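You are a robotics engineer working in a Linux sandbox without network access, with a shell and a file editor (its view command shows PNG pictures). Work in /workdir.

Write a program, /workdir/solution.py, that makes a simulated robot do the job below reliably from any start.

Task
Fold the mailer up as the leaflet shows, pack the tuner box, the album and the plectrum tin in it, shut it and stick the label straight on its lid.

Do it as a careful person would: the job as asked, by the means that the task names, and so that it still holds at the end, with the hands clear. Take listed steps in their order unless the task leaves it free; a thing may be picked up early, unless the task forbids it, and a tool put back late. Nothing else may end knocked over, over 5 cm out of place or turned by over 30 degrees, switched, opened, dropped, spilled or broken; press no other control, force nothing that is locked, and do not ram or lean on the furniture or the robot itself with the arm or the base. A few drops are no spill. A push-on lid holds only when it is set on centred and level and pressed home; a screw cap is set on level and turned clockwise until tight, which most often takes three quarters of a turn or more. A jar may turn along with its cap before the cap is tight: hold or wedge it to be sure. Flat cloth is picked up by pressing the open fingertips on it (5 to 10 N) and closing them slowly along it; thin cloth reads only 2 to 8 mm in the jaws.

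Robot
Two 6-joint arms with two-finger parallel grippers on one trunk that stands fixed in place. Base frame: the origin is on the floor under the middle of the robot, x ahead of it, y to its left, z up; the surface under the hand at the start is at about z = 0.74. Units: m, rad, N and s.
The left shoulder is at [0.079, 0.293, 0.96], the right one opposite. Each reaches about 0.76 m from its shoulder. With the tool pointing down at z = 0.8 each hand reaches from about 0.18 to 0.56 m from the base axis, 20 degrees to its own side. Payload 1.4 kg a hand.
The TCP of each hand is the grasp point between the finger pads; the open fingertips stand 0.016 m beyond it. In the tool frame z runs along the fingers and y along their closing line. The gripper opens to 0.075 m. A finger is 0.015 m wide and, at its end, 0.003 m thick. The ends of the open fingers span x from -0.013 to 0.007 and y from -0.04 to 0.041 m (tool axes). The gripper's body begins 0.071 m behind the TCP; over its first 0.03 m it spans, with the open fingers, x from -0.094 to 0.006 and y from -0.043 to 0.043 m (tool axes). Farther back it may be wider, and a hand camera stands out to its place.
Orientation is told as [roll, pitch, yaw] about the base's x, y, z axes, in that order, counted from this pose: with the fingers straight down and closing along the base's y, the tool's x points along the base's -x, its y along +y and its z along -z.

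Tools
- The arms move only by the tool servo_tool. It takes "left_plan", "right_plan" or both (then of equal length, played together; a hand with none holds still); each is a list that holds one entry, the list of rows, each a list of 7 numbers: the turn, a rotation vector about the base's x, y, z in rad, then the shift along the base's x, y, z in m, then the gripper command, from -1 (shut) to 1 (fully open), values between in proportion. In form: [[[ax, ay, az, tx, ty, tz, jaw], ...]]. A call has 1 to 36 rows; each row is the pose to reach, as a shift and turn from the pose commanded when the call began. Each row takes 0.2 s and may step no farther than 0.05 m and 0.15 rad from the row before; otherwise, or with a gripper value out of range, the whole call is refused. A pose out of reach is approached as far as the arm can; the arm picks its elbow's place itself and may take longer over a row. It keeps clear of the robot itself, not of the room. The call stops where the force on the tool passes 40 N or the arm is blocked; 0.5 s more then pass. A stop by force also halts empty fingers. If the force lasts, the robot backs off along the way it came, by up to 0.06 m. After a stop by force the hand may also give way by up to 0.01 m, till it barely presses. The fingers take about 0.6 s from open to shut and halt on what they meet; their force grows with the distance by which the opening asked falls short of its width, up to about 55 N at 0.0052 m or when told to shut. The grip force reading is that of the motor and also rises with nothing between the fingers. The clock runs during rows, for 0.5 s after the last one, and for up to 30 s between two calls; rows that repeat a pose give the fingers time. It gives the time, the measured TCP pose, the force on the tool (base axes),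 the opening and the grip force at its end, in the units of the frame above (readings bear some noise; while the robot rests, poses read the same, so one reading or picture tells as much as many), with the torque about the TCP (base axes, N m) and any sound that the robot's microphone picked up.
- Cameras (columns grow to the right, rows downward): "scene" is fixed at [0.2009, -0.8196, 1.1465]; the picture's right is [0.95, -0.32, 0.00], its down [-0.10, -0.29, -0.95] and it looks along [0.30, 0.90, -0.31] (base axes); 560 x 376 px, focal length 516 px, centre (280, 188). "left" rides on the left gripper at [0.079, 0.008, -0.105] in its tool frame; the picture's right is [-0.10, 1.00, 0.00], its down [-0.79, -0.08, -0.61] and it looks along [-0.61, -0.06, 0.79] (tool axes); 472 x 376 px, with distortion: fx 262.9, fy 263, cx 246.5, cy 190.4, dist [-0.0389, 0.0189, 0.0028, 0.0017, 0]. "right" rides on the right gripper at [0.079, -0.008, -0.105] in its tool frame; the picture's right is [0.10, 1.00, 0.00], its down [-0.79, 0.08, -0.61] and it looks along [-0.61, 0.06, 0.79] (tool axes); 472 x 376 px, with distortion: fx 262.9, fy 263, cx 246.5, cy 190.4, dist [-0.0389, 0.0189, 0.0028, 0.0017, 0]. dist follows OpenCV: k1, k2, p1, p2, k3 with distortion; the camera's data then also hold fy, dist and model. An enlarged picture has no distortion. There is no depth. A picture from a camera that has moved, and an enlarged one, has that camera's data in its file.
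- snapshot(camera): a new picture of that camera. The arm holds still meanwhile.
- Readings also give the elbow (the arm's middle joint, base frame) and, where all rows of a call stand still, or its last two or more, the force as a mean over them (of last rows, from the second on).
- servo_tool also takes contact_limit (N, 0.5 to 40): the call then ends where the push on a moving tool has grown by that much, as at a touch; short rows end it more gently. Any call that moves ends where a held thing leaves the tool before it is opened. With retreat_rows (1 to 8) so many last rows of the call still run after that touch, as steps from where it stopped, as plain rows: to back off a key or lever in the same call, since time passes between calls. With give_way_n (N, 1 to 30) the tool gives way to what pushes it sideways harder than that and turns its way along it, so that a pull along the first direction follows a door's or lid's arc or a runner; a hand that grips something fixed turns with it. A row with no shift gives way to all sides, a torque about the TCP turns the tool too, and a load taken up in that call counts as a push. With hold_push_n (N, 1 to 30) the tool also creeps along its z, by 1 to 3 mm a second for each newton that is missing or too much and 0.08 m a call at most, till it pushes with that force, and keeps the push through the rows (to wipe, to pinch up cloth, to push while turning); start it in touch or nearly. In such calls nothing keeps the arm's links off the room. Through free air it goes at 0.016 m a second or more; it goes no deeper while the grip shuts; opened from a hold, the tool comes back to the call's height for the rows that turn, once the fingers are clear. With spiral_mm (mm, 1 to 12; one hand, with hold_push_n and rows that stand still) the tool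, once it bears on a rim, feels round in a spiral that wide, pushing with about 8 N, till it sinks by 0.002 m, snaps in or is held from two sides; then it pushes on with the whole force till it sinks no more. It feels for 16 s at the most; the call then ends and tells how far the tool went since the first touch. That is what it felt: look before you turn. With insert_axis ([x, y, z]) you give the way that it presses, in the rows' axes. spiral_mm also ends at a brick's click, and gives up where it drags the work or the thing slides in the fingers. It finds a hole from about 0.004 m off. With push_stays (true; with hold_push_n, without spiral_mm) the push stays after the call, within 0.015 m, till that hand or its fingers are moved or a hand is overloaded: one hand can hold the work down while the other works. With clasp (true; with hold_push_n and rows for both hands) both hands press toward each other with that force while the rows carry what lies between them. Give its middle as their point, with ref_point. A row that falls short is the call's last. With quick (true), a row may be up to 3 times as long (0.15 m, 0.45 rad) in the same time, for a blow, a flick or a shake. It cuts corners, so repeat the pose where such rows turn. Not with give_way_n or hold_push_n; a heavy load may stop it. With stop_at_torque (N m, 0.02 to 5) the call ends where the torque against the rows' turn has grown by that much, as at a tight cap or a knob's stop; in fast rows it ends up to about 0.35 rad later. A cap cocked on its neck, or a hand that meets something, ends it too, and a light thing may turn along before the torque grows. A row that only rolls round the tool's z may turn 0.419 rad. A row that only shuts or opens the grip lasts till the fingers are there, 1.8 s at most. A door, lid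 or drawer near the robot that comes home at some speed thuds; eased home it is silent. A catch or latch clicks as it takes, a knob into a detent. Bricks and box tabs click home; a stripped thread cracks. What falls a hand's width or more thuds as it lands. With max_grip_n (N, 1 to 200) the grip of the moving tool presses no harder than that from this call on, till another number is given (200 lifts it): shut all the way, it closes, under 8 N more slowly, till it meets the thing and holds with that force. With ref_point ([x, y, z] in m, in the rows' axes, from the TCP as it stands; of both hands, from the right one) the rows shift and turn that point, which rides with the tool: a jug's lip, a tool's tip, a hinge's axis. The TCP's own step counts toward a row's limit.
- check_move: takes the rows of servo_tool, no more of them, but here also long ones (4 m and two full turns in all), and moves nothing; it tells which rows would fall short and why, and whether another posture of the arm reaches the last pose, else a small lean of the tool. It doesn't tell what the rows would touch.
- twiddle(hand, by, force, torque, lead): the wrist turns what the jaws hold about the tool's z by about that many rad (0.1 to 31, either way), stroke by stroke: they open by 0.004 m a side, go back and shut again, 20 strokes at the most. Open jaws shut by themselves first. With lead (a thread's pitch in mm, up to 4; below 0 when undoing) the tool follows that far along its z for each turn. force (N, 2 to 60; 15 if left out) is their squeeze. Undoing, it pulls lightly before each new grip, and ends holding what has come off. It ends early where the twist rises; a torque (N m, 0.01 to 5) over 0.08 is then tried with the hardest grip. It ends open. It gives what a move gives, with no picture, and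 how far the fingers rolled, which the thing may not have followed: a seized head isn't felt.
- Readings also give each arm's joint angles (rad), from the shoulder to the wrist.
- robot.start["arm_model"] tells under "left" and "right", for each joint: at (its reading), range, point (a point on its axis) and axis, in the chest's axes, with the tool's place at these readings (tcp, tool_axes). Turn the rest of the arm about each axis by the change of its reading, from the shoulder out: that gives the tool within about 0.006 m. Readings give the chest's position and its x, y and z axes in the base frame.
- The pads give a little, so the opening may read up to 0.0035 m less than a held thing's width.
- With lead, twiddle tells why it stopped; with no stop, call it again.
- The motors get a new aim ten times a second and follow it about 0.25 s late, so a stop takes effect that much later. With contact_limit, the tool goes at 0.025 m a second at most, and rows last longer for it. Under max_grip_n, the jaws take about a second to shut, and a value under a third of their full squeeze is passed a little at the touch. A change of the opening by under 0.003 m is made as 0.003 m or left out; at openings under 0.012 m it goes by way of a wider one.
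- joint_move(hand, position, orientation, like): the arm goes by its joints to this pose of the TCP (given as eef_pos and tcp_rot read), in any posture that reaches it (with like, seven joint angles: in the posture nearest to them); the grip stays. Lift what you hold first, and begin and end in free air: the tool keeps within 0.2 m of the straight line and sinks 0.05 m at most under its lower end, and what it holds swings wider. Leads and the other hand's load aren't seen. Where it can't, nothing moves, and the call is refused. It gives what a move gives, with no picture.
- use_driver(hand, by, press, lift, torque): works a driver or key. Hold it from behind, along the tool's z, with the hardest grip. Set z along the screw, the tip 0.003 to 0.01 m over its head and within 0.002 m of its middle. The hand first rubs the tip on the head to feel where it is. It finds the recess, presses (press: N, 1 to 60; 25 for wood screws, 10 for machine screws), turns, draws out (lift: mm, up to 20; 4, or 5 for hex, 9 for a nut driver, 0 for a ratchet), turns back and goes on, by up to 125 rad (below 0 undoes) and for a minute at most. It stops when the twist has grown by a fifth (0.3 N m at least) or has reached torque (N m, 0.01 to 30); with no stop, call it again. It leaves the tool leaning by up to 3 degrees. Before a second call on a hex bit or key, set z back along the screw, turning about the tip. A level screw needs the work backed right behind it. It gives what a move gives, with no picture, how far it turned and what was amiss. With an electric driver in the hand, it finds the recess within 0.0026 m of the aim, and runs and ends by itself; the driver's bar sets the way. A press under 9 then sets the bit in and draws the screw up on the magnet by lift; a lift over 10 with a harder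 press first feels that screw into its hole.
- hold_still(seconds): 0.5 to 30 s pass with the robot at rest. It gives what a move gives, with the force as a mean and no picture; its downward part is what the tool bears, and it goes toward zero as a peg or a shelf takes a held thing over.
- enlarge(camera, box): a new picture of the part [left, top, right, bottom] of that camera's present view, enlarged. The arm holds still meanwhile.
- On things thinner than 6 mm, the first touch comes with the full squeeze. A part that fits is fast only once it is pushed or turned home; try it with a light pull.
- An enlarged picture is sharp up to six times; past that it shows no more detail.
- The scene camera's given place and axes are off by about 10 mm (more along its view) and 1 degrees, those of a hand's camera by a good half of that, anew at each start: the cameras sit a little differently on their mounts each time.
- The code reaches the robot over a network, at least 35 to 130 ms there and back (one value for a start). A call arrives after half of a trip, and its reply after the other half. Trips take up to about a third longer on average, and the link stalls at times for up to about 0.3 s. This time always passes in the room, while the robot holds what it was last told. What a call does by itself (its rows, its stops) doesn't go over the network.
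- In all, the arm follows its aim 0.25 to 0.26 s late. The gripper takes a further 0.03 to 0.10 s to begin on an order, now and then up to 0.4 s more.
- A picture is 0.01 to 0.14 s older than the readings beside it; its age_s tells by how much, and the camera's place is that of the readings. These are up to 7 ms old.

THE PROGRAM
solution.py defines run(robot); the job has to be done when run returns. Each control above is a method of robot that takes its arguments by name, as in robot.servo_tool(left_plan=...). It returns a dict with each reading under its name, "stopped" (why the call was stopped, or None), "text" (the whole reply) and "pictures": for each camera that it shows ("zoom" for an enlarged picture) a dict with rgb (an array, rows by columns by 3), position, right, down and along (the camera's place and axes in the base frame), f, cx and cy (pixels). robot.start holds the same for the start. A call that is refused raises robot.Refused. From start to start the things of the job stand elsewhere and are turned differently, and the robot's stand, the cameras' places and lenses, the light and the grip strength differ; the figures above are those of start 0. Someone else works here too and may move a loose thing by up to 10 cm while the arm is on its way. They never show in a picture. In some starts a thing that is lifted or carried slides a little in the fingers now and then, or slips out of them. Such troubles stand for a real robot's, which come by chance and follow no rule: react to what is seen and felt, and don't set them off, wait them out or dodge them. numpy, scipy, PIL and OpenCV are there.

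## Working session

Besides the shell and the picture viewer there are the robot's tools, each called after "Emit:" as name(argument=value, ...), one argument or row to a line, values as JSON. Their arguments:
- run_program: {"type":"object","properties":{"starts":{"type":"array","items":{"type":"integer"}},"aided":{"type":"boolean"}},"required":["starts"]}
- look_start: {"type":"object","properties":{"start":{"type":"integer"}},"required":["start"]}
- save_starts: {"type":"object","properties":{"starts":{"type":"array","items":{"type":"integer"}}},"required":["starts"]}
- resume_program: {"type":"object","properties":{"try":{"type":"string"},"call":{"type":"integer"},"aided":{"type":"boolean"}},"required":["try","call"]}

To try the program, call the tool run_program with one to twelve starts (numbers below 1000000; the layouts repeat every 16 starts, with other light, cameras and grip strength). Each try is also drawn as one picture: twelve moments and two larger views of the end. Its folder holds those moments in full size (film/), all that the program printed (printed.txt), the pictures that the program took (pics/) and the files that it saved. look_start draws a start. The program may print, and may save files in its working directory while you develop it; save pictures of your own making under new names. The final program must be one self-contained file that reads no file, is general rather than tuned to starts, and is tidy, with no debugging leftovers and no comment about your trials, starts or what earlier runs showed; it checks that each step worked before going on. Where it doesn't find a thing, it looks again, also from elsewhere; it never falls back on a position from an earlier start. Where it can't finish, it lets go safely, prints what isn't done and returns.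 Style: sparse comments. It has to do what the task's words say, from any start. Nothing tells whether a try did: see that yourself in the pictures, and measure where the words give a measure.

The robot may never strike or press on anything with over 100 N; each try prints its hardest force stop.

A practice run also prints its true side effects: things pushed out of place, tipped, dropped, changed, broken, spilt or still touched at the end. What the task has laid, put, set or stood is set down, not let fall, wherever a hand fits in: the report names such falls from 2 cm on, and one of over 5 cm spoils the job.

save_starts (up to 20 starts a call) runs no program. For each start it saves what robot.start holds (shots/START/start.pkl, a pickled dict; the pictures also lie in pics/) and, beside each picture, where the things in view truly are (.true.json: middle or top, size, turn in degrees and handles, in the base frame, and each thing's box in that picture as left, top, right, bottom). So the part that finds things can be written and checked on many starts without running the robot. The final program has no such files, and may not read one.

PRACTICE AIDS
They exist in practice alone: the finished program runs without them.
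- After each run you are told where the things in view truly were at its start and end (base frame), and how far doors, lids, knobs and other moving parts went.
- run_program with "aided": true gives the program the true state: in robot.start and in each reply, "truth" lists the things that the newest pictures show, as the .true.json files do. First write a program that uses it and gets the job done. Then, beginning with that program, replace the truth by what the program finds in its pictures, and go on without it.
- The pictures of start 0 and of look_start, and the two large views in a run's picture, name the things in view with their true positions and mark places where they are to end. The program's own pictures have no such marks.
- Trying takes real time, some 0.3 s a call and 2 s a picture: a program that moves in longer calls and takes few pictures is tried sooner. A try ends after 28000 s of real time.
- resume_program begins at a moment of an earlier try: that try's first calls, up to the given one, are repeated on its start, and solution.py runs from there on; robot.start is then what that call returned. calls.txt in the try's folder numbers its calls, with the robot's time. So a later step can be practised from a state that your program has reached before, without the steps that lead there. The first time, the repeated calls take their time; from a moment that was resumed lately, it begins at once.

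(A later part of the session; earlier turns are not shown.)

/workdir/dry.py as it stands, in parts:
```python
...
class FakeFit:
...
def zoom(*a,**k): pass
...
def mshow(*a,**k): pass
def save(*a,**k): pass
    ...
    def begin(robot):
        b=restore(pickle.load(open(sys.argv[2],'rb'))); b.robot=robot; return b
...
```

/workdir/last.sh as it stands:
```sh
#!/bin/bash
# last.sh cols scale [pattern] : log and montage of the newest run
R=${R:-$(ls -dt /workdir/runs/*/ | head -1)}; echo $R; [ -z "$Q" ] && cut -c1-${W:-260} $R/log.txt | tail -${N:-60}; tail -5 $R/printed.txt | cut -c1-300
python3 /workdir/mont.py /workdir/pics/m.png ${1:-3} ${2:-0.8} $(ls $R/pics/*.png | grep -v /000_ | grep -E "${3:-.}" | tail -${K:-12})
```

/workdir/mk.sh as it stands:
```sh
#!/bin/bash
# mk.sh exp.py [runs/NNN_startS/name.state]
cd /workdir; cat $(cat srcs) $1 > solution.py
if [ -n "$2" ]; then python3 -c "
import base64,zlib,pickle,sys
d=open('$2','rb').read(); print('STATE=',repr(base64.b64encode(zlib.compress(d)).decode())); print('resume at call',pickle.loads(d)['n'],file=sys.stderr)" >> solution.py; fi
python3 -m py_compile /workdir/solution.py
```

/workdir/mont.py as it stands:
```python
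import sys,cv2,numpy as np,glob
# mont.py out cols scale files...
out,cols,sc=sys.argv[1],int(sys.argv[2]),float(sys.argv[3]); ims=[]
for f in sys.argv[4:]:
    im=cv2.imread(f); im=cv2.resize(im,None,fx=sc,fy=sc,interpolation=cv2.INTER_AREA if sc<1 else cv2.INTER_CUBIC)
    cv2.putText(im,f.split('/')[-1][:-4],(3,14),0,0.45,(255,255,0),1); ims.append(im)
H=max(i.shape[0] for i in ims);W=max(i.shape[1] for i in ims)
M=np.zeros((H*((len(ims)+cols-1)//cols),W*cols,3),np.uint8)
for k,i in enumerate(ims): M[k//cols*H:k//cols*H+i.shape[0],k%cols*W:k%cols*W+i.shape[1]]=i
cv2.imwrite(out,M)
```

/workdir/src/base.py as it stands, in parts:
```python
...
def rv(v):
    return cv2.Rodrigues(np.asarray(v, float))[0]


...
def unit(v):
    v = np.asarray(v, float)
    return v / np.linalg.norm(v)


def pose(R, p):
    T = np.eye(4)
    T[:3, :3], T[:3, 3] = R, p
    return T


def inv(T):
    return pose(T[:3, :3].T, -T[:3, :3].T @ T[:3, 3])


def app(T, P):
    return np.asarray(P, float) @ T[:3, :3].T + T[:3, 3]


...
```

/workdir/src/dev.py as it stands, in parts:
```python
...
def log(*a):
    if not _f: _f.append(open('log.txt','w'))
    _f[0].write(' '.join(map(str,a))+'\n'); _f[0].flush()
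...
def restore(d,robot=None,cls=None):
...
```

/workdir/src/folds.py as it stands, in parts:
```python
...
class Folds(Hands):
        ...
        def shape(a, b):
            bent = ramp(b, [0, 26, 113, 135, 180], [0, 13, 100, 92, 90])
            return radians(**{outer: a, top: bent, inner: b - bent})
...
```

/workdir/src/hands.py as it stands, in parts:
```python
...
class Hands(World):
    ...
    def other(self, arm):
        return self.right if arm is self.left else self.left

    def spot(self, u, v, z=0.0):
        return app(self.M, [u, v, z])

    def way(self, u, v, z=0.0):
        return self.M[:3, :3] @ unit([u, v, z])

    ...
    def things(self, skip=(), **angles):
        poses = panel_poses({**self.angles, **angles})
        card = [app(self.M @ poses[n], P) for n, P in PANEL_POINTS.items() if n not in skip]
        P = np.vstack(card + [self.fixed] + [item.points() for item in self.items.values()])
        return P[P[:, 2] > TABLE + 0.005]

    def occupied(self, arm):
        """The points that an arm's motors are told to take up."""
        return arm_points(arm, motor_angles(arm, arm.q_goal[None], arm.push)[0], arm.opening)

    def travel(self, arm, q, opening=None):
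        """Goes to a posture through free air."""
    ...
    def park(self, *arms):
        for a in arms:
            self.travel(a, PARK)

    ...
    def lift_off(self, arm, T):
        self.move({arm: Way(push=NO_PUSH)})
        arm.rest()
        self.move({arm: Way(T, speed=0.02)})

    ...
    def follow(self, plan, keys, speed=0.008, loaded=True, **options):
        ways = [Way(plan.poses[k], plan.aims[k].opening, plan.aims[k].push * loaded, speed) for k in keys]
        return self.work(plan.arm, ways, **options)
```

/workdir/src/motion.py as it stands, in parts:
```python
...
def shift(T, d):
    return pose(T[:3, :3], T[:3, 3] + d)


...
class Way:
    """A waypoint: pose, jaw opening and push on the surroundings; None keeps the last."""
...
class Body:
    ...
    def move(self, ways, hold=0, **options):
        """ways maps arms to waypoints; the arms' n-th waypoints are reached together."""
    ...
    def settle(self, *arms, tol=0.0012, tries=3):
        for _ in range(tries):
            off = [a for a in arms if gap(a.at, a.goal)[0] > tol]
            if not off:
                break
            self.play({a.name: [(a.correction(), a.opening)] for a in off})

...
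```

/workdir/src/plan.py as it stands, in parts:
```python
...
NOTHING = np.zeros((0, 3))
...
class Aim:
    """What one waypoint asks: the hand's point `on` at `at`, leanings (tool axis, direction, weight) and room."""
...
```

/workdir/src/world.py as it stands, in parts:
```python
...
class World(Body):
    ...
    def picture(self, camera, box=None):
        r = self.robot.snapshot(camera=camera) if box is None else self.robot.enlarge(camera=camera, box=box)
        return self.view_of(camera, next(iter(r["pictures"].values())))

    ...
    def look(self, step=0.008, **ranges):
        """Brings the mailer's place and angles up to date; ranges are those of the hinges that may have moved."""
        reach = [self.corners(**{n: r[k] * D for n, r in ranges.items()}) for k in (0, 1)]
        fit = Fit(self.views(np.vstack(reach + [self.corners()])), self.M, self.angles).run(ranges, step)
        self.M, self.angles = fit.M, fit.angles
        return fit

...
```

View /workdir/pics/m.png

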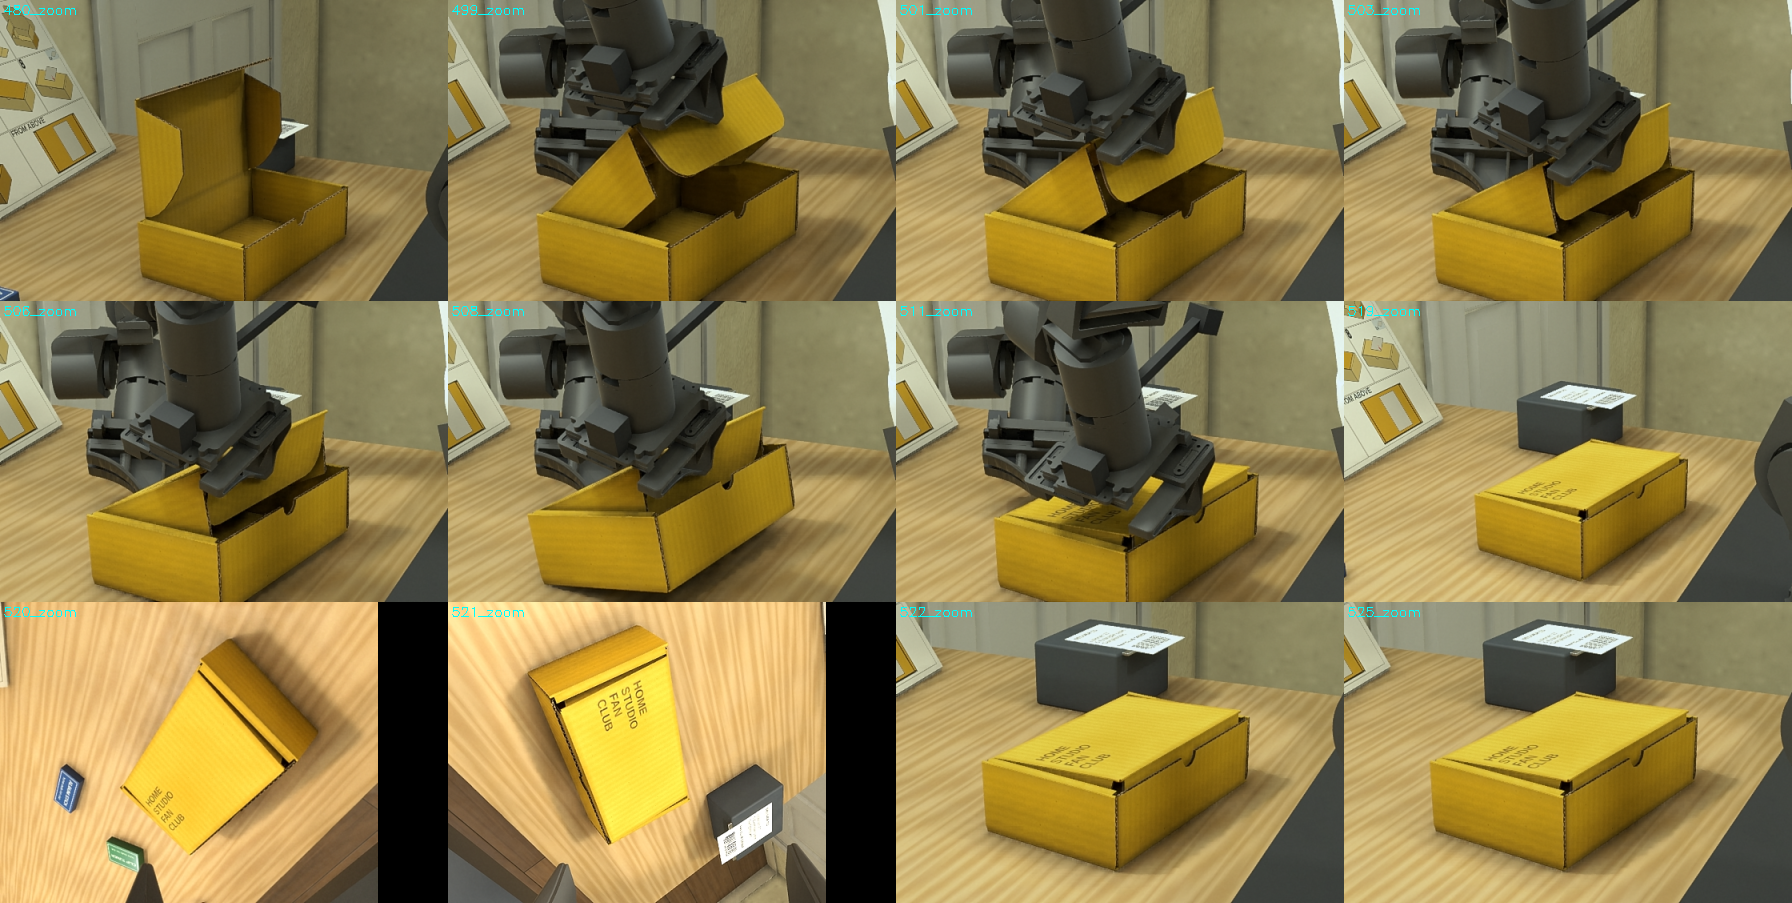

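```bash
cd /workdir; python3 -c "
import cv2
im=cv2.imread('runs/070_start3/film.png'); print(im.shape); h=im.shape[0]; cv2.imwrite('pics/m.png',im[int(h*0.52):])"; ls pics | head -40; cat shots/3/pics/*scene*.true.json | head -c 3000
```

```text
(1000, 1280, 3)
all0.png
all1.png
m.png
{"time_s": 0.0, "things": [{"name": "mailer", "centre": [0.364, -0.008, 0.741], "size": [0.216, 0.133, 0.003], "yaw": -90.0, "tilt": 0, "foot_top_z": [0.74, 0.743], "box": [217, 192, 326, 247]}, {"name": "tuner box", "centre": [0.432, 0.293, 0.749], "size": [0.07, 0.048, 0.018], "yaw": 22.0, "tilt": 0, "foot_top_z": [0.74, 0.758], "box": [121, 270, 178, 298]}, {"name": "mailer inside", "top": [0.368, -0.008, 0.743], "size": [0.172, 0.106], "yaw": -90.0}, {"name": "album", "centre": [0.573, 0.24, 0.748], "size": [0.085, 0.04, 0.016], "yaw": 86.0, "tilt": 0, "foot_top_z": [0.74, 0.756], "box": [68, 234, 125, 269]}, {"name": "plectrum tin", "centre": [0.256, 0.31, 0.748], "size": [0.06, 0.045, 0.016], "yaw": -111.0, "tilt": 0, "foot_top_z": [0.74, 0.756], "box": [229, 299, 284, 339]}, {"name": "label", "centre": [0.484, -0.266, 0.815], "size": [0.076, 0.114, 0.0], "yaw": -97.0, "tilt": 0, "foot_top_z": [0.814, 0.816], "box": [243, 132, 299, 146]}, {"name": "mailer front wall", "centre": [0.266, -0.007, 0.741], "moves": "turns", "axis": [0.01, 1.0, 0.0], "pivot": [0.297, -0.007, 0.741], "now": 0.0, "shut_open": [90.0, 0.0], "box": [287, 201, 357, 254]}, {"name": "mailer right front ear", "centre": [0.266, -0.142, 0.741], "handles": [[0.27, -0.167, 0.741]], "moves": "turns", "axis": [-1.0, 0.01, 0.0], "pivot": [0.264, -0.112, 0.741], "now": -0.0, "shut_open": [90.0, 0.0], "box": [328, 191, 359, 206]}, {"name": "mailer left inner wall", "centre": [0.365, 0.201, 0.741], "handles": [[0.365, 0.224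, 0.741]], "moves": "turns", "axis": [1.0, -0.01, 0.0], "pivot": [0.365, 0.17, 0.741], "now": 0.0, "shut_open": [90.0, 0.0], "box": [178, 250, 268, 286]}, {"name": "mailer right outer wall", "centre": [0.362, -0.148, 0.741], "moves": "turns", "axis": [-1.0, 0.01, 0.0], "pivot": [0.363, -0.116, 0.741], "now": 0.0, "shut_open": [90.0, 0.0], "box": [267, 182, 337, 201]}, {"name": "mailer left wall top", "centre": [0.365, 0.167, 0.741], "moves": "turns", "axis": [1.0, -0.01, 0.0], "pivot": [0.365, 0.163, 0.741], "now": 0.0, "shut_open": [90.0, 0.0], "box": [198, 249, 270, 266]}, {"name": "mailer right wall top", "centre": [0.362, -0.183, 0.741], "moves": "turns", "axis": [-1.0, 0.01, 0.0], "pivot": [0.362, -0.179, 0.741], "now": 0.0, "shut_open": [90.0, 0.0], "box": [281, 181, 336, 190]}, {"name": "mailer left outer wall", "centre": [0.365, 0.132, 0.741], "moves": "turns", "axis": [1.0, -0.01, 0.0], "pivot": [0.364, 0.1, 0.741], "now": 0.0, "shut_open": [90.0, 0.0], "box": [197, 233, 287, 265]}, {"name": "mailer left front ear", "centre": [0.268, 0.128, 0.741], "handles": [[0.272, 0.152, 0.741]], "moves": "turns", "axis": [1.0, -0.01, 0.0], "pivot": [0.266, 0.098, 0.741], "now": -0.0, "shut_open": [90.0, 0.0], "box": [275, 246, 322, 269]}, {"name": "mailer right inner wall", "centre": [0.362, -0.217, 0.741], "handles": [[0.362, -0.24, 0.741]], "moves": "turns", "axis": [-1.0, 0.01, 0.0], "pivot": [0.362, -0.186, 0.741], "now": 0.0, "shut_open": [90.0, 0.0], "box": [2
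```

View /workdir/pics/m.png

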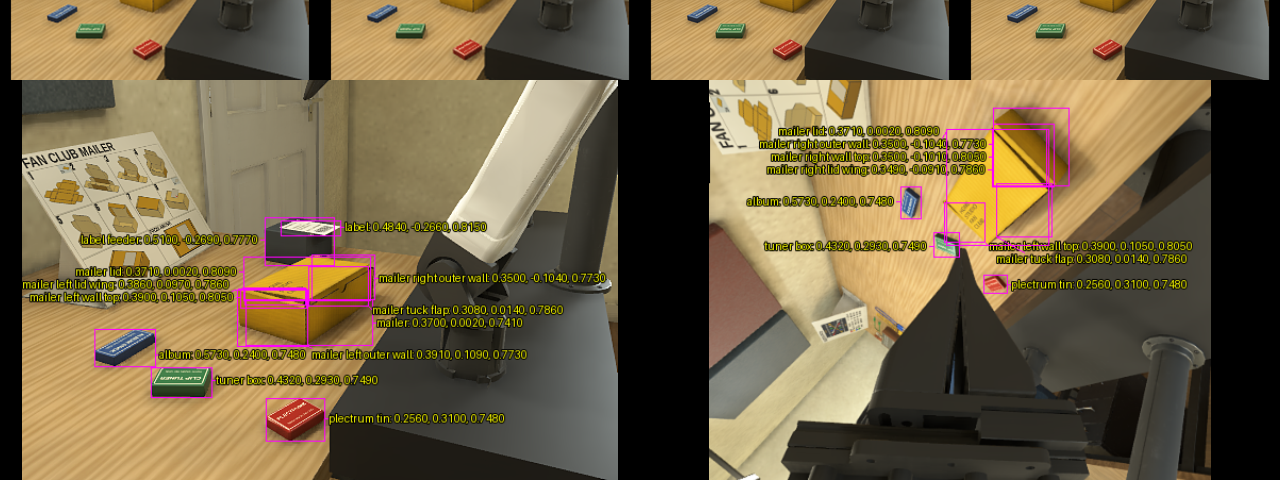

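```bash
cd /workdir; cat >> src/job.py <<'E'

    def press(self, arm, spots, force):
        """Presses on the lid with the shut fingertips."""
        lean = self.way(0.1, -0.3 * arm.side, -1)
        for u, v in spots:
            down = Aim(self.spot(u, v, 0.066), leans=[(Z, lean, 4)], push=-force * Z, things=self.things(["lid", "tuck"]), other=self.occupied(self.other(arm)))
            plan = self.plan(arm, [[Aim(down.at + 0.04 * Z, leans=down.leans), down]], 8)
            self.travel(arm, plan.Q[0], 0.0)
            self.move({arm: Way(plan.poses[1], speed=0.004)}); mshow(self, arm, 'on')
            for f in np.arange(6, force + 1, 6): self.move({arm: Way(push=-f * Z)}, hold=1); mshow(self, arm, f)
            self.lift_off(arm, plan.poses[0]); mshow(self, arm, 'off')
E
cat > exp/e40.py <<'E'
def run(robot):
    b=begin(robot); L,R=b.left,b.right
    b.press(L,[(-0.05,0)],24); zoom(b,(0,0,0.05),0.4)
    p=b.plan(L,[[Aim([0.5,0.0,0.96],leans=[(Z,unit([1,0,0.25]),10),(X,Z,10)],touch=False)]],1); log(p.cost)
    b.travel(L,p.Q[0],0.075); v=b.picture('left'); b.picture('left',[120,60,360,250]); b.park(L)
    b.zoom('scene',[[0.8,0,0.85]],0.2)
    T=b.label; log(T)
    b.zoom('scene',[T[:3,3]+0.07*Z],0.08)
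    for at,z,x in (([-0.1,0,0.13],[0.7,0,-0.5],[0,0,1]),([-0.13,0.0,0.075],[1,0,0],[0,1,0])):
        p=b.plan(R,[[Aim(T[:3,3]+at,leans=[(Z,unit(z),10),(X,unit(x),10)],touch=False,things=b.things())]],1); log(p.cost)
        b.travel(R,p.Q[0],0.075); b.picture('right'); b.zoom('right',[T[:3,3]+0.07*Z],0.08)
    b.park(R); b.look(lid=(60,96)); save(b,'pressed')
E
./mk.sh exp/e40.py runs/070_start3/shut.state
```

```text
resume at call 464
```

Emit:
resume_program(
  try="070_start3",
  call=464,
  aided=true,
)

```text
start 3: the program ran to its end; ended at 1087 s after 28 calls; force stops 0; side effects: none; picture: runs/071_start3/film.png
truly, at the start (base frame, m): mailer middle [0.364, -0.008, 0.741], turned -90.0 degrees; tuner box middle [0.432, 0.293, 0.749], turned 22.0 degrees; mailer inside top [0.368, -0.008, 0.743], turned -90.0 degrees; album middle [0.573, 0.24, 0.748], turned 86.0 degrees; plectrum tin middle [0.256, 0.31, 0.748], turned -111.0 degrees; label middle [0.484, -0.266, 0.815], turned -97.0 degrees; mailer front wall middle [0.266, -0.007, 0.741], turned to 0.0 degrees (shut 90.0, open 0.0); mailer right front ear middle [0.266, -0.142, 0.741], turned to -0.0 degrees (shut 90.0, open 0.0); mailer left inner wall middle [0.365, 0.201, 0.741], turned to 0.0 degrees (shut 90.0, open 0.0); mailer right outer wall middle [0.362, -0.148, 0.741], turned to 0.0 degrees (shut 90.0, open 0.0); mailer left wall top middle [0.365, 0.167, 0.741], turned to 0.0 degrees (shut 90.0, open 0.0); mailer right wall top middle [0.362, -0.183, 0.741], turned to 0.0 degrees (shut 90.0, open 0.0); mailer left outer wall middle [0.365, 0.132, 0.741], turned to 0.0 degrees (shut 90.0, open 0.0); mailer left front ear middle [0.268, 0.128, 0.741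], turned to -0.0 degrees (shut 90.0, open 0.0); mailer right inner wall middle [0.362, -0.217, 0.741], turned to 0.0 degrees (shut 90.0, open 0.0); mailer back wall middle [0.462, -0.009, 0.741], turned to -0.0 degrees (shut 90.0, open 0.0)
truly, at the end (base frame, m): mailer middle [0.37, 0.002, 0.741], turned -101.0 degrees; tuner box middle [0.432, 0.293, 0.749], turned 22.0 degrees; album middle [0.573, 0.24, 0.748], turned 86.0 degrees; plectrum tin middle [0.256, 0.31, 0.748], turned -111.0 degrees; label middle [0.484, -0.266, 0.815], turned -97.0 degrees; mailer right wall top middle [0.35, -0.101, 0.805], turned to 80.3 degrees (shut 90.0, open 0.0); mailer left wall top middle [0.39, 0.106, 0.805], turned to 80.1 degrees (shut 90.0, open 0.0); mailer right lid wing middle [0.352, -0.091, 0.779], turned to 94.2 degrees (shut 90.0, open 0.0); mailer right outer wall middle [0.35, -0.104, 0.773], turned to 89.6 degrees (shut 90.0, open 0.0); mailer right inner wall middle [0.351, -0.097, 0.775], turned to 99.0 degrees (shut 90.0, open 0.0); mailer left lid wing middle [0.388, 0.096, 0.779], turned to 92.9 degrees (shut 90.0, open 0.0); mailer left outer wall middle [0.391, 0.109, 0.773], turned to 89.6 degrees (shut 90.0, open 0.0); mailer left inner wall middle [0.39, 0.102, 0.775], turned to 99.2 degrees (shut 90.0, open 0.0); mailer lid middle [0.371, 0.002, 0.802], turned to 90.8 degrees (shut 90.0, open 0.0); label feeder middle [0.51, -0.269, 0.777], turned -97.0 degrees; mailer front wall middle [0.305, 0.015, 0.773], turned to 89.2 degrees (shut 90.0, open 0.0)
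truly, parts that move: mailer front wall turns from 90 (shut) to 0 (open) degrees: 0 at the start, 0 to 89.4 on the way, 89.2 at the end; mailer right front ear turns from 90 (shut) to 0 (open) degrees: -0 at the start, -0 to -0 on the way, -0 at the end; mailer left inner wall turns from 90 (shut) to 0 (open) degrees: 0 at the start, 0 to 99.2 on the way, 99.2 at the end; mailer right outer wall turns from 90 (shut) to 0 (open) degrees: 0 at the start, 0 to 89.6 on the way, 89.6 at the end; mailer left wall top turns from 90 (shut) to 0 (open) degrees: 0 at the start, 0 to 80.1 on the way, 80.1 at the end; mailer right wall top turns from 90 (shut) to 0 (open) degrees: 0 at the start, 0 to 80.3 on the way, 80.3 at the end; mailer left outer wall turns from 90 (shut) to 0 (open) degrees: 0 at the start, 0 to 89.6 on the way, 89.6 at the end; mailer left front ear turns from 90 (shut) to 0 (open) degrees: -0 at the start, -0 to 89.6 on the way, 89.6 at the end
```

```bash
cd /workdir; N=90 W=230 K=12 ./last.sh 4 1 | grep -v travel
```

```text
/workdir/runs/071_start3/
466 on l goal [-50.   0.  66.] at [-51.1   2.7  63.5] rot [0.2 0.2 0.5] F [-0.6  1.2  2.5] w 0.0 {'tuck': 90.2, 'front': 89.1, 'lid': 89.5, 'wing_l': 92.9, 'fear_l': 89.6, 'top_l': 80.1, 'inner_l': 99.2, 'outer_l': 89.6, 'wing_r':
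467 6 l goal [-50.   0.  66.] at [-50.4   1.9  61.5] rot [0.2 0.1 0.4] F [-0.9  0.8  6.9] w 0.0 {'tuck': 88.8, 'lid': 90.8}
468 12 l goal [-50.   0.  66.] at [-49.7   1.   62.3] rot [ 0.2 -0.   0.4] F [-1.4  0.2 14.3] w 0.0 {}
469 18 l goal [-50.   0.  66.] at [-49.7   0.3  63.4] rot [-0.  -0.1  0.3] F [-0.6 -0.3 20. ] w 0.0 {}
470 24 l goal [-50.   0.  66.] at [-50.6   0.6  62.2] rot [0.1 0.1 0.4] F [-0.3 -0.7 25.5] w 0.0 {}
472 off l goal [-50.  -0. 106.] at [-51.6   0.3 105.2] rot [-0.   0.7  0.1] F [ 0.3  0.3 -1.6] w 0.0 {}
    473  {} ([0.37, 0.002, 0.741], -101.0, 0)
43.38412593994567
[[-0.13067602  0.99142512  0.          0.46637511]
 [-0.99142512 -0.13067602  0.         -0.26608785]
 [ 0.          0.          1.          0.74021366]
 [ 0.          0.          0.          1.        ]]
51.27548649553131
92.0548908451754
  look 492 3 share 0.74 moved [ 0. -0.] -0.1 err [1.9 0.9] 0.5 lid 85/90.8(0.6) wing_r 100/94.2(0.4)
== saved pressed call 492 t 1086.7
```

View /workdir/pics/m.png

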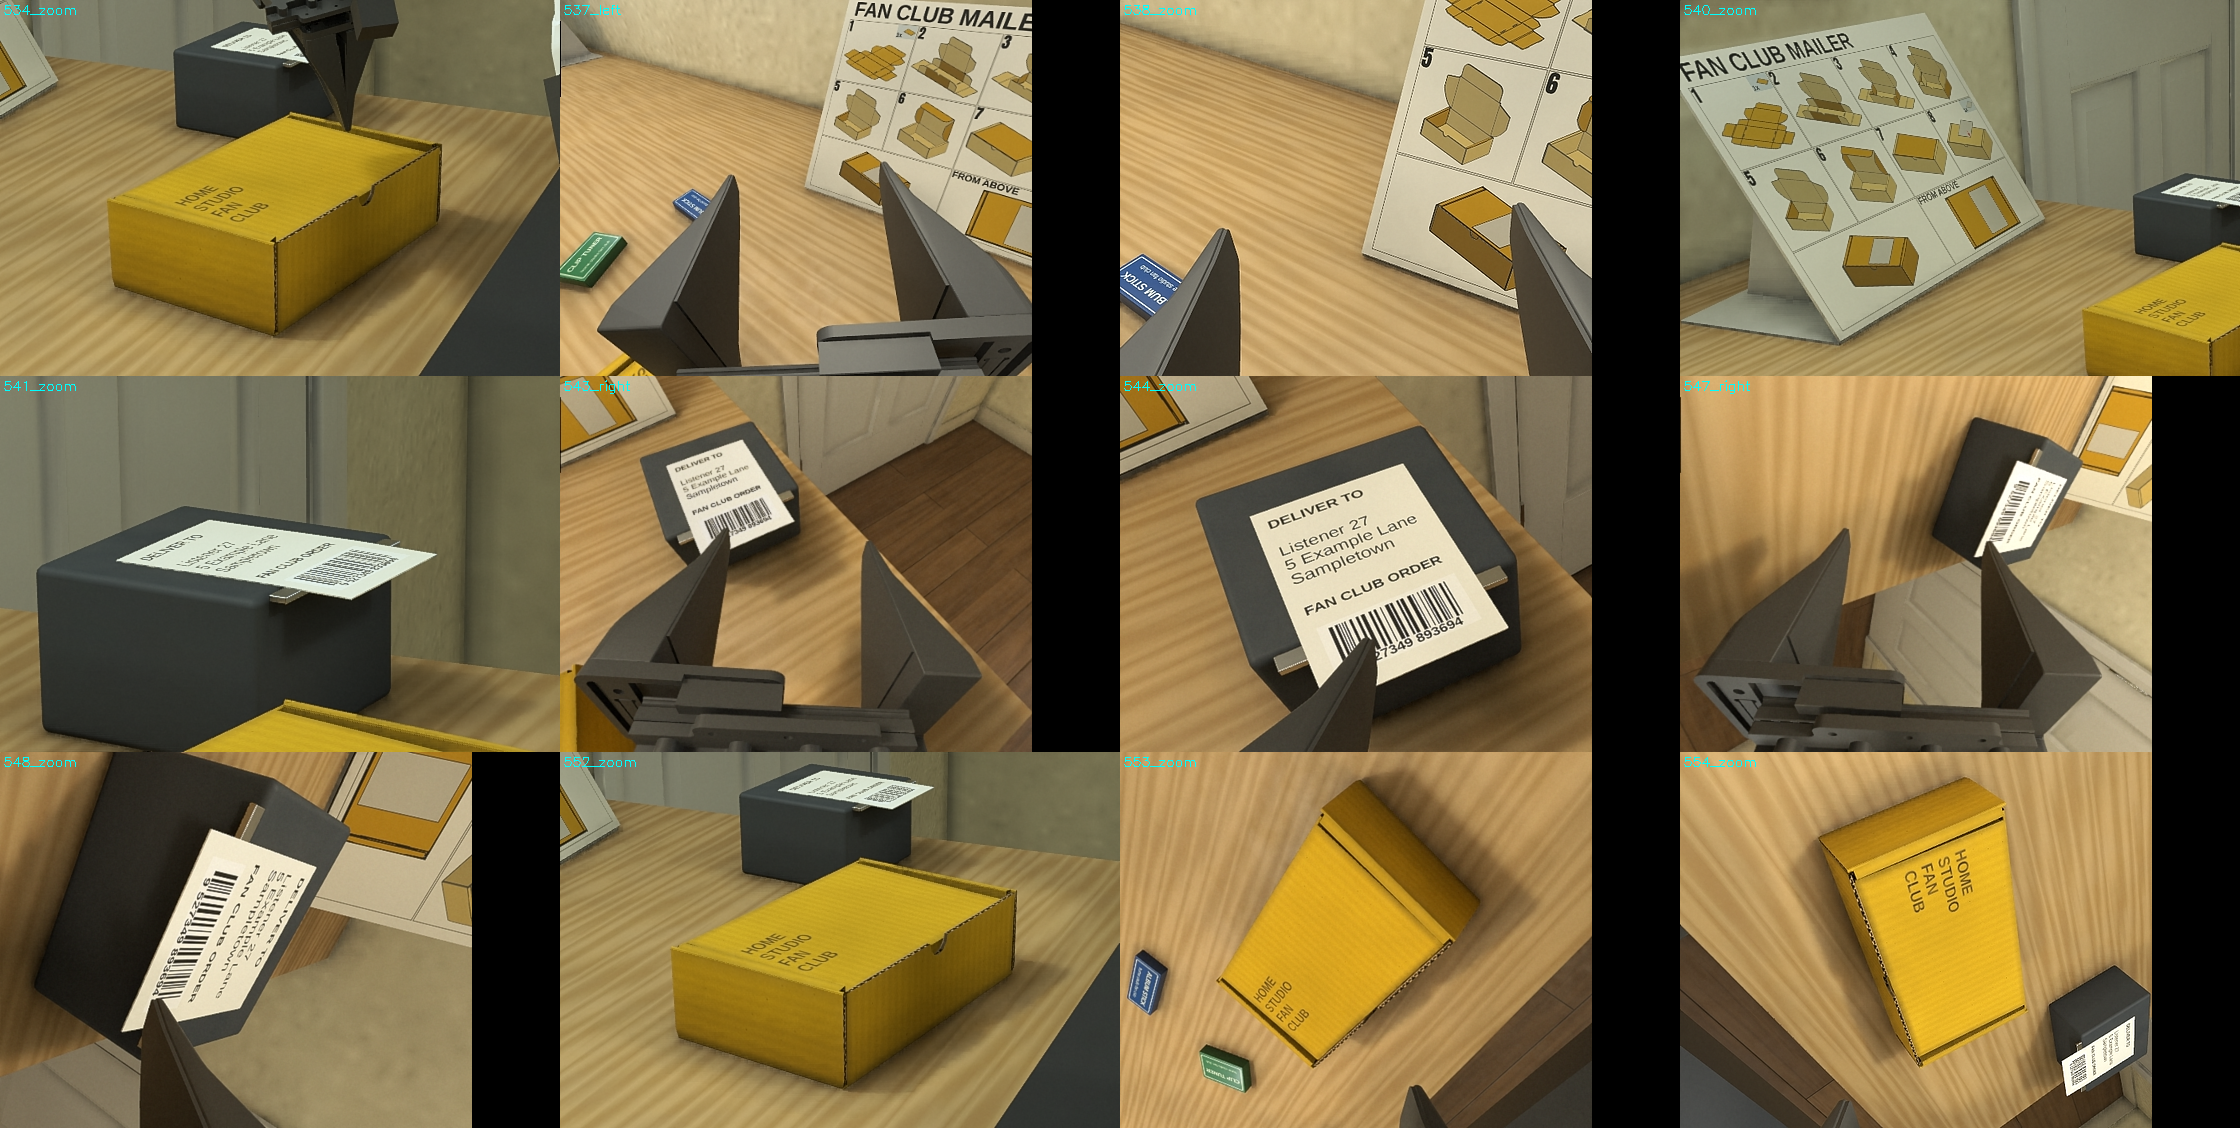

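```bash
cd /workdir; cat > t1.py <<'E'
from lib import *
b=restore(pickle.load(open('runs/071_start3/pressed.state','rb'))); L,R=b.left,b.right
F=b.label@pose(rv(Z*np.pi/2),[0,0,0.075])   # x along label to far end
def aim(F,s,sl,p,things):
    Rr=F[:3,:3]@rv(Y*p*D)
    return Aim(app(F,[-0.045,0,0.003]),leans=[(Y*s,Rr[:,2],25),(Z,Rr@[np.cos(sl*D),np.sin(sl*D),0],15)],things=things)
P=b.M@pose(np.eye(3),[0.002,-0.02,0.066])
for name,T in (('feeder',F),('lid',P),('lid+.05',shift(P,0.05*X))):
  for s in (-1,1):
    print(name,s)
    for p in (0,15,30,45,60):
        print('  p',p,[int(b.plan(R,[[aim(T,s,sl,p,NOTHING)]],1).cost) for sl in (-30,0,20,40,60,80)])
E
time python3 t1.py
```

```text
feeder -1
  p 0 [4, 57, 135, 59, 14, 0]
  p 15 [0, 19, 71, 32, 1, 7]
  p 30 [0, 2, 15, 11, 0, 11]
  p 45 [0, 0, 1, 1, 0, 14]
  p 60 [0, 0, 0, 0, 0, 14]
feeder 1
  p 0 [36, 161, 81, 27, 3, 2]
  p 15 [22, 73, 24, 2, 0, 0]
  p 30 [5, 16, 6, 0, 0, 7]
  p 45 [5, 1, 0, 0, 0, 15]
  p 60 [4, 0, 0, 0, 0, 16]
lid -1
  p 0 [385, 435, 501, 418, 173, 79]
  p 15 [175, 224, 244, 241, 223, 89]
  p 30 [45, 65, 78, 90, 97, 141]
  p 45 [0, 1, 4, 10, 24, 73]
  p 60 [0, 0, 0, 0, 4, 33]
lid 1
  p 0 [467, 457, 314, 192, 103, 41]
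  p 15 [351, 273, 220, 159, 87, 46]
  p 30 [305, 154, 101, 95, 57, 47]
  p 45 [280, 128, 72, 53, 39, 40]
  p 60 [292, 151, 91, 58, 46, 62]
lid+.05 -1
  p 0 [25, 26, 91, 200, 130, 56]
  p 15 [6, 13, 68, 125, 103, 58]
  p 30 [2, 0, 10, 26, 57, 38]
  p 45 [2, 0, 0, 0, 8, 17]
  p 60 [4, 0, 0, 0, 0, 11]
lid+.05 1
  p 0 [189, 258, 216, 138, 72, 25]
  p 15 [146, 136, 121, 76, 49, 25]
  p 30 [193, 76, 44, 34, 16, 25]
  p 45 [225, 90, 40, 15, 8, 28]
  p 60 [238, 113, 63, 37, 31, 50]
real	0m14.205s
user	0m14.194s
sys	0m0.103s
```

```bash
cd /workdir; cat > exp/e41.py <<'E'
def run(robot):
    b=begin(robot); L,R=b.left,b.right
    F=b.label@pose(rv(Z*np.pi/2),[0,0,0.075])
    def aim(x,z,p,op):
        Rr=F[:3,:3]@rv(Y*p*D)
        return Aim(app(F,[-0.045+x,0,z]),leans=[(-Y,Rr[:,2],25),(Z,Rr[:,0],15)],opening=op)
    p=b.plan(R,[[aim(-0.04,0.01,35,0.026),aim(0,0,35,0.026),aim(0,0,35,0),aim(0.008,0.02,35,0),aim(0.02,0.05,35,0),aim(0.035,0.08,35,0),aim(0.035,0.12,35,0),aim(0.0,0.12,10,0),aim(0.0,0.12,50,0)]],2); log(np.round(p.costs))
    b.travel(R,p.Q[0],0.026); b.settle(R); b.picture('right')
    def lab(): return [(t['centre'],t['yaw'],t['tilt'],t['foot_top_z']) for t in b.robot.truth if t['name']=='label']
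    for k in range(1,9):
        b.follow(p,[k],0.004); 
        if k==1: b.settle(R)
        if k==2: b.move({R:Way()},hold=3)
        b.zoom('scene',[app(F,[0,0,0.04])],0.09); log(k,(app(inv(F),R.at[:3,3])*1000).round(1),R.width,R.force,lab())
        if k in(2,6): b.picture('right')
        if k==6: save(b,'held')
E
./mk.sh exp/e41.py runs/071_start3/pressed.state
```

```text
resume at call 492
```

Emit:
resume_program(
  try="071_start3",
  call=492,
  aided=true,
)

```text
start 3: the program ran to its end; ended at 1118 s after 27 calls; force stops 0; side effects: ml label is still touched; picture: runs/072_start3/film.png
truly, at the start (base frame, m): mailer middle [0.364, -0.008, 0.741], turned -90.0 degrees; tuner box middle [0.432, 0.293, 0.749], turned 22.0 degrees; mailer inside top [0.368, -0.008, 0.743], turned -90.0 degrees; album middle [0.573, 0.24, 0.748], turned 86.0 degrees; plectrum tin middle [0.256, 0.31, 0.748], turned -111.0 degrees; label middle [0.484, -0.266, 0.815], turned -97.0 degrees; mailer front wall middle [0.266, -0.007, 0.741], turned to 0.0 degrees (shut 90.0, open 0.0); mailer right front ear middle [0.266, -0.142, 0.741], turned to -0.0 degrees (shut 90.0, open 0.0); mailer left inner wall middle [0.365, 0.201, 0.741], turned to 0.0 degrees (shut 90.0, open 0.0); mailer right outer wall middle [0.362, -0.148, 0.741], turned to 0.0 degrees (shut 90.0, open 0.0); mailer left wall top middle [0.365, 0.167, 0.741], turned to 0.0 degrees (shut 90.0, open 0.0); mailer right wall top middle [0.362, -0.183, 0.741], turned to 0.0 degrees (shut 90.0, open 0.0); mailer left outer wall middle [0.365, 0.132, 0.741], turned to 0.0 degrees (shut 90.0, open 0.0); mailer left front ear middle [0.268, 0.128, 0.741], turned to -0.0 degrees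 (shut 90.0, open 0.0); mailer right inner wall middle [0.362, -0.217, 0.741], turned to 0.0 degrees (shut 90.0, open 0.0); mailer back wall middle [0.462, -0.009, 0.741], turned to -0.0 degrees (shut 90.0, open 0.0)
truly, at the end (base frame, m): mailer middle [0.37, 0.002, 0.741], turned -101.0 degrees; tuner box middle [0.432, 0.293, 0.749], turned 22.0 degrees; album middle [0.573, 0.24, 0.748], turned 86.0 degrees; plectrum tin middle [0.256, 0.31, 0.748], turned -111.0 degrees; label middle [0.463, -0.26, 0.899], turned -94.0 degrees; label feeder middle [0.51, -0.269, 0.777], turned -97.0 degrees; mailer right wall top middle [0.35, -0.101, 0.805], turned to 80.3 degrees (shut 90.0, open 0.0); mailer right outer wall middle [0.35, -0.104, 0.773], turned to 89.6 degrees (shut 90.0, open 0.0); mailer right inner wall middle [0.351, -0.097, 0.775], turned to 99.0 degrees (shut 90.0, open 0.0); mailer right lid wing middle [0.352, -0.091, 0.779], turned to 94.2 degrees (shut 90.0, open 0.0); mailer back wall middle [0.435, -0.01, 0.773], turned to 91.2 degrees (shut 90.0, open 0.0); mailer lid middle [0.371, 0.002, 0.802], turned to 90.8 degrees (shut 90.0, open 0.0); mailer tuck flap middle [0.308, 0.014, 0.772], turned to 88.8 degrees (shut 90.0, open 0.0); mailer front wall middle [0.305, 0.015, 0.773], turned to 89.2 degrees (shut 90.0, open 0.0); mailer left wall top middle [0.39, 0.106, 0.805], turned to 80.1 degrees (shut 90.0, open 0.0); mailer left lid wing middle [0.388, 0.096, 0.779], turned to 92.9 degrees (shut 90.0, open 0.0)
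truly, parts that move: mailer front wall turns from 90 (shut) to 0 (open) degrees: 0 at the start, 0 to 89.2 on the way, 89.2 at the end; mailer right front ear turns from 90 (shut) to 0 (open) degrees: -0 at the start, -0 to -0 on the way, -0 at the end; mailer left inner wall turns from 90 (shut) to 0 (open) degrees: 0 at the start, 0 to 99.2 on the way, 99.2 at the end; mailer right outer wall turns from 90 (shut) to 0 (open) degrees: 0 at the start, 0 to 89.6 on the way, 89.6 at the end; mailer left wall top turns from 90 (shut) to 0 (open) degrees: 0 at the start, 0 to 80.1 on the way, 80.1 at the end; mailer right wall top turns from 90 (shut) to 0 (open) degrees: 0 at the start, 0 to 80.3 on the way, 80.3 at the end; mailer left outer wall turns from 90 (shut) to 0 (open) degrees: 0 at the start, 0 to 89.6 on the way, 89.6 at the end; mailer left front ear turns from 90 (shut) to 0 (open) degrees: -0 at the start, -0 to -0 on the way, -0 at the end
```

```bash
cd /workdir; N=90 W=230 K=11 ./last.sh 4 0.85 | grep -v travel
```

```text
/workdir/runs/072_start3/
[ 5.  1.  1.  0.  0.  0.  0. 10.  0.]
1 [-45.9  -0.3  -2.9] 0.0259 [-1.9 -1.5  2.3] [([0.484, -0.266, 0.815], -97.0, 0, [0.814, 0.816])]
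2 [-37.6   0.5  14.3] 0.0004 [-5.   1.9  6.9] [([0.491, -0.264, 0.825], -96.0, 0, [0.815, 0.836])]
3 [-37.3  -0.6  20.5] 0.0004 [-0.9  1.3 -2.2] [([0.491, -0.264, 0.829], -94.0, 6, [0.815, 0.842])]
4 [-25.1  -1.   51.1] 0.0004 [-0.5  0.1 -2. ] [([0.499, -0.264, 0.845], -93.0, 31, [0.815, 0.875])]
5 [-10.4   0.3  80.5] 0.0004 [ 0.3  0.8 -2. ] [([0.505, -0.264, 0.865], -93.0, 47, [0.825, 0.906])]
6 [-10.7  -1.7 119.4] 0.0004 [ 0.2 -0.9 -1. ] [([0.505, -0.267, 0.906], -93.0, 46, [0.866, 0.946])]
== saved held call 515 t 1113.1
7 [-46.8  -1.5 111.5] 0.0004 [1.  0.4 1.3] [([0.478, -0.267, 0.909], -99.0, 29, [0.883, 0.934])]
8 [-41.1  -0.  121.2] 0.0004 [-1.4 -0.5 -1.1] [([0.465, -0.26, 0.9], -94.0, 56, [0.852, 0.949])]
```

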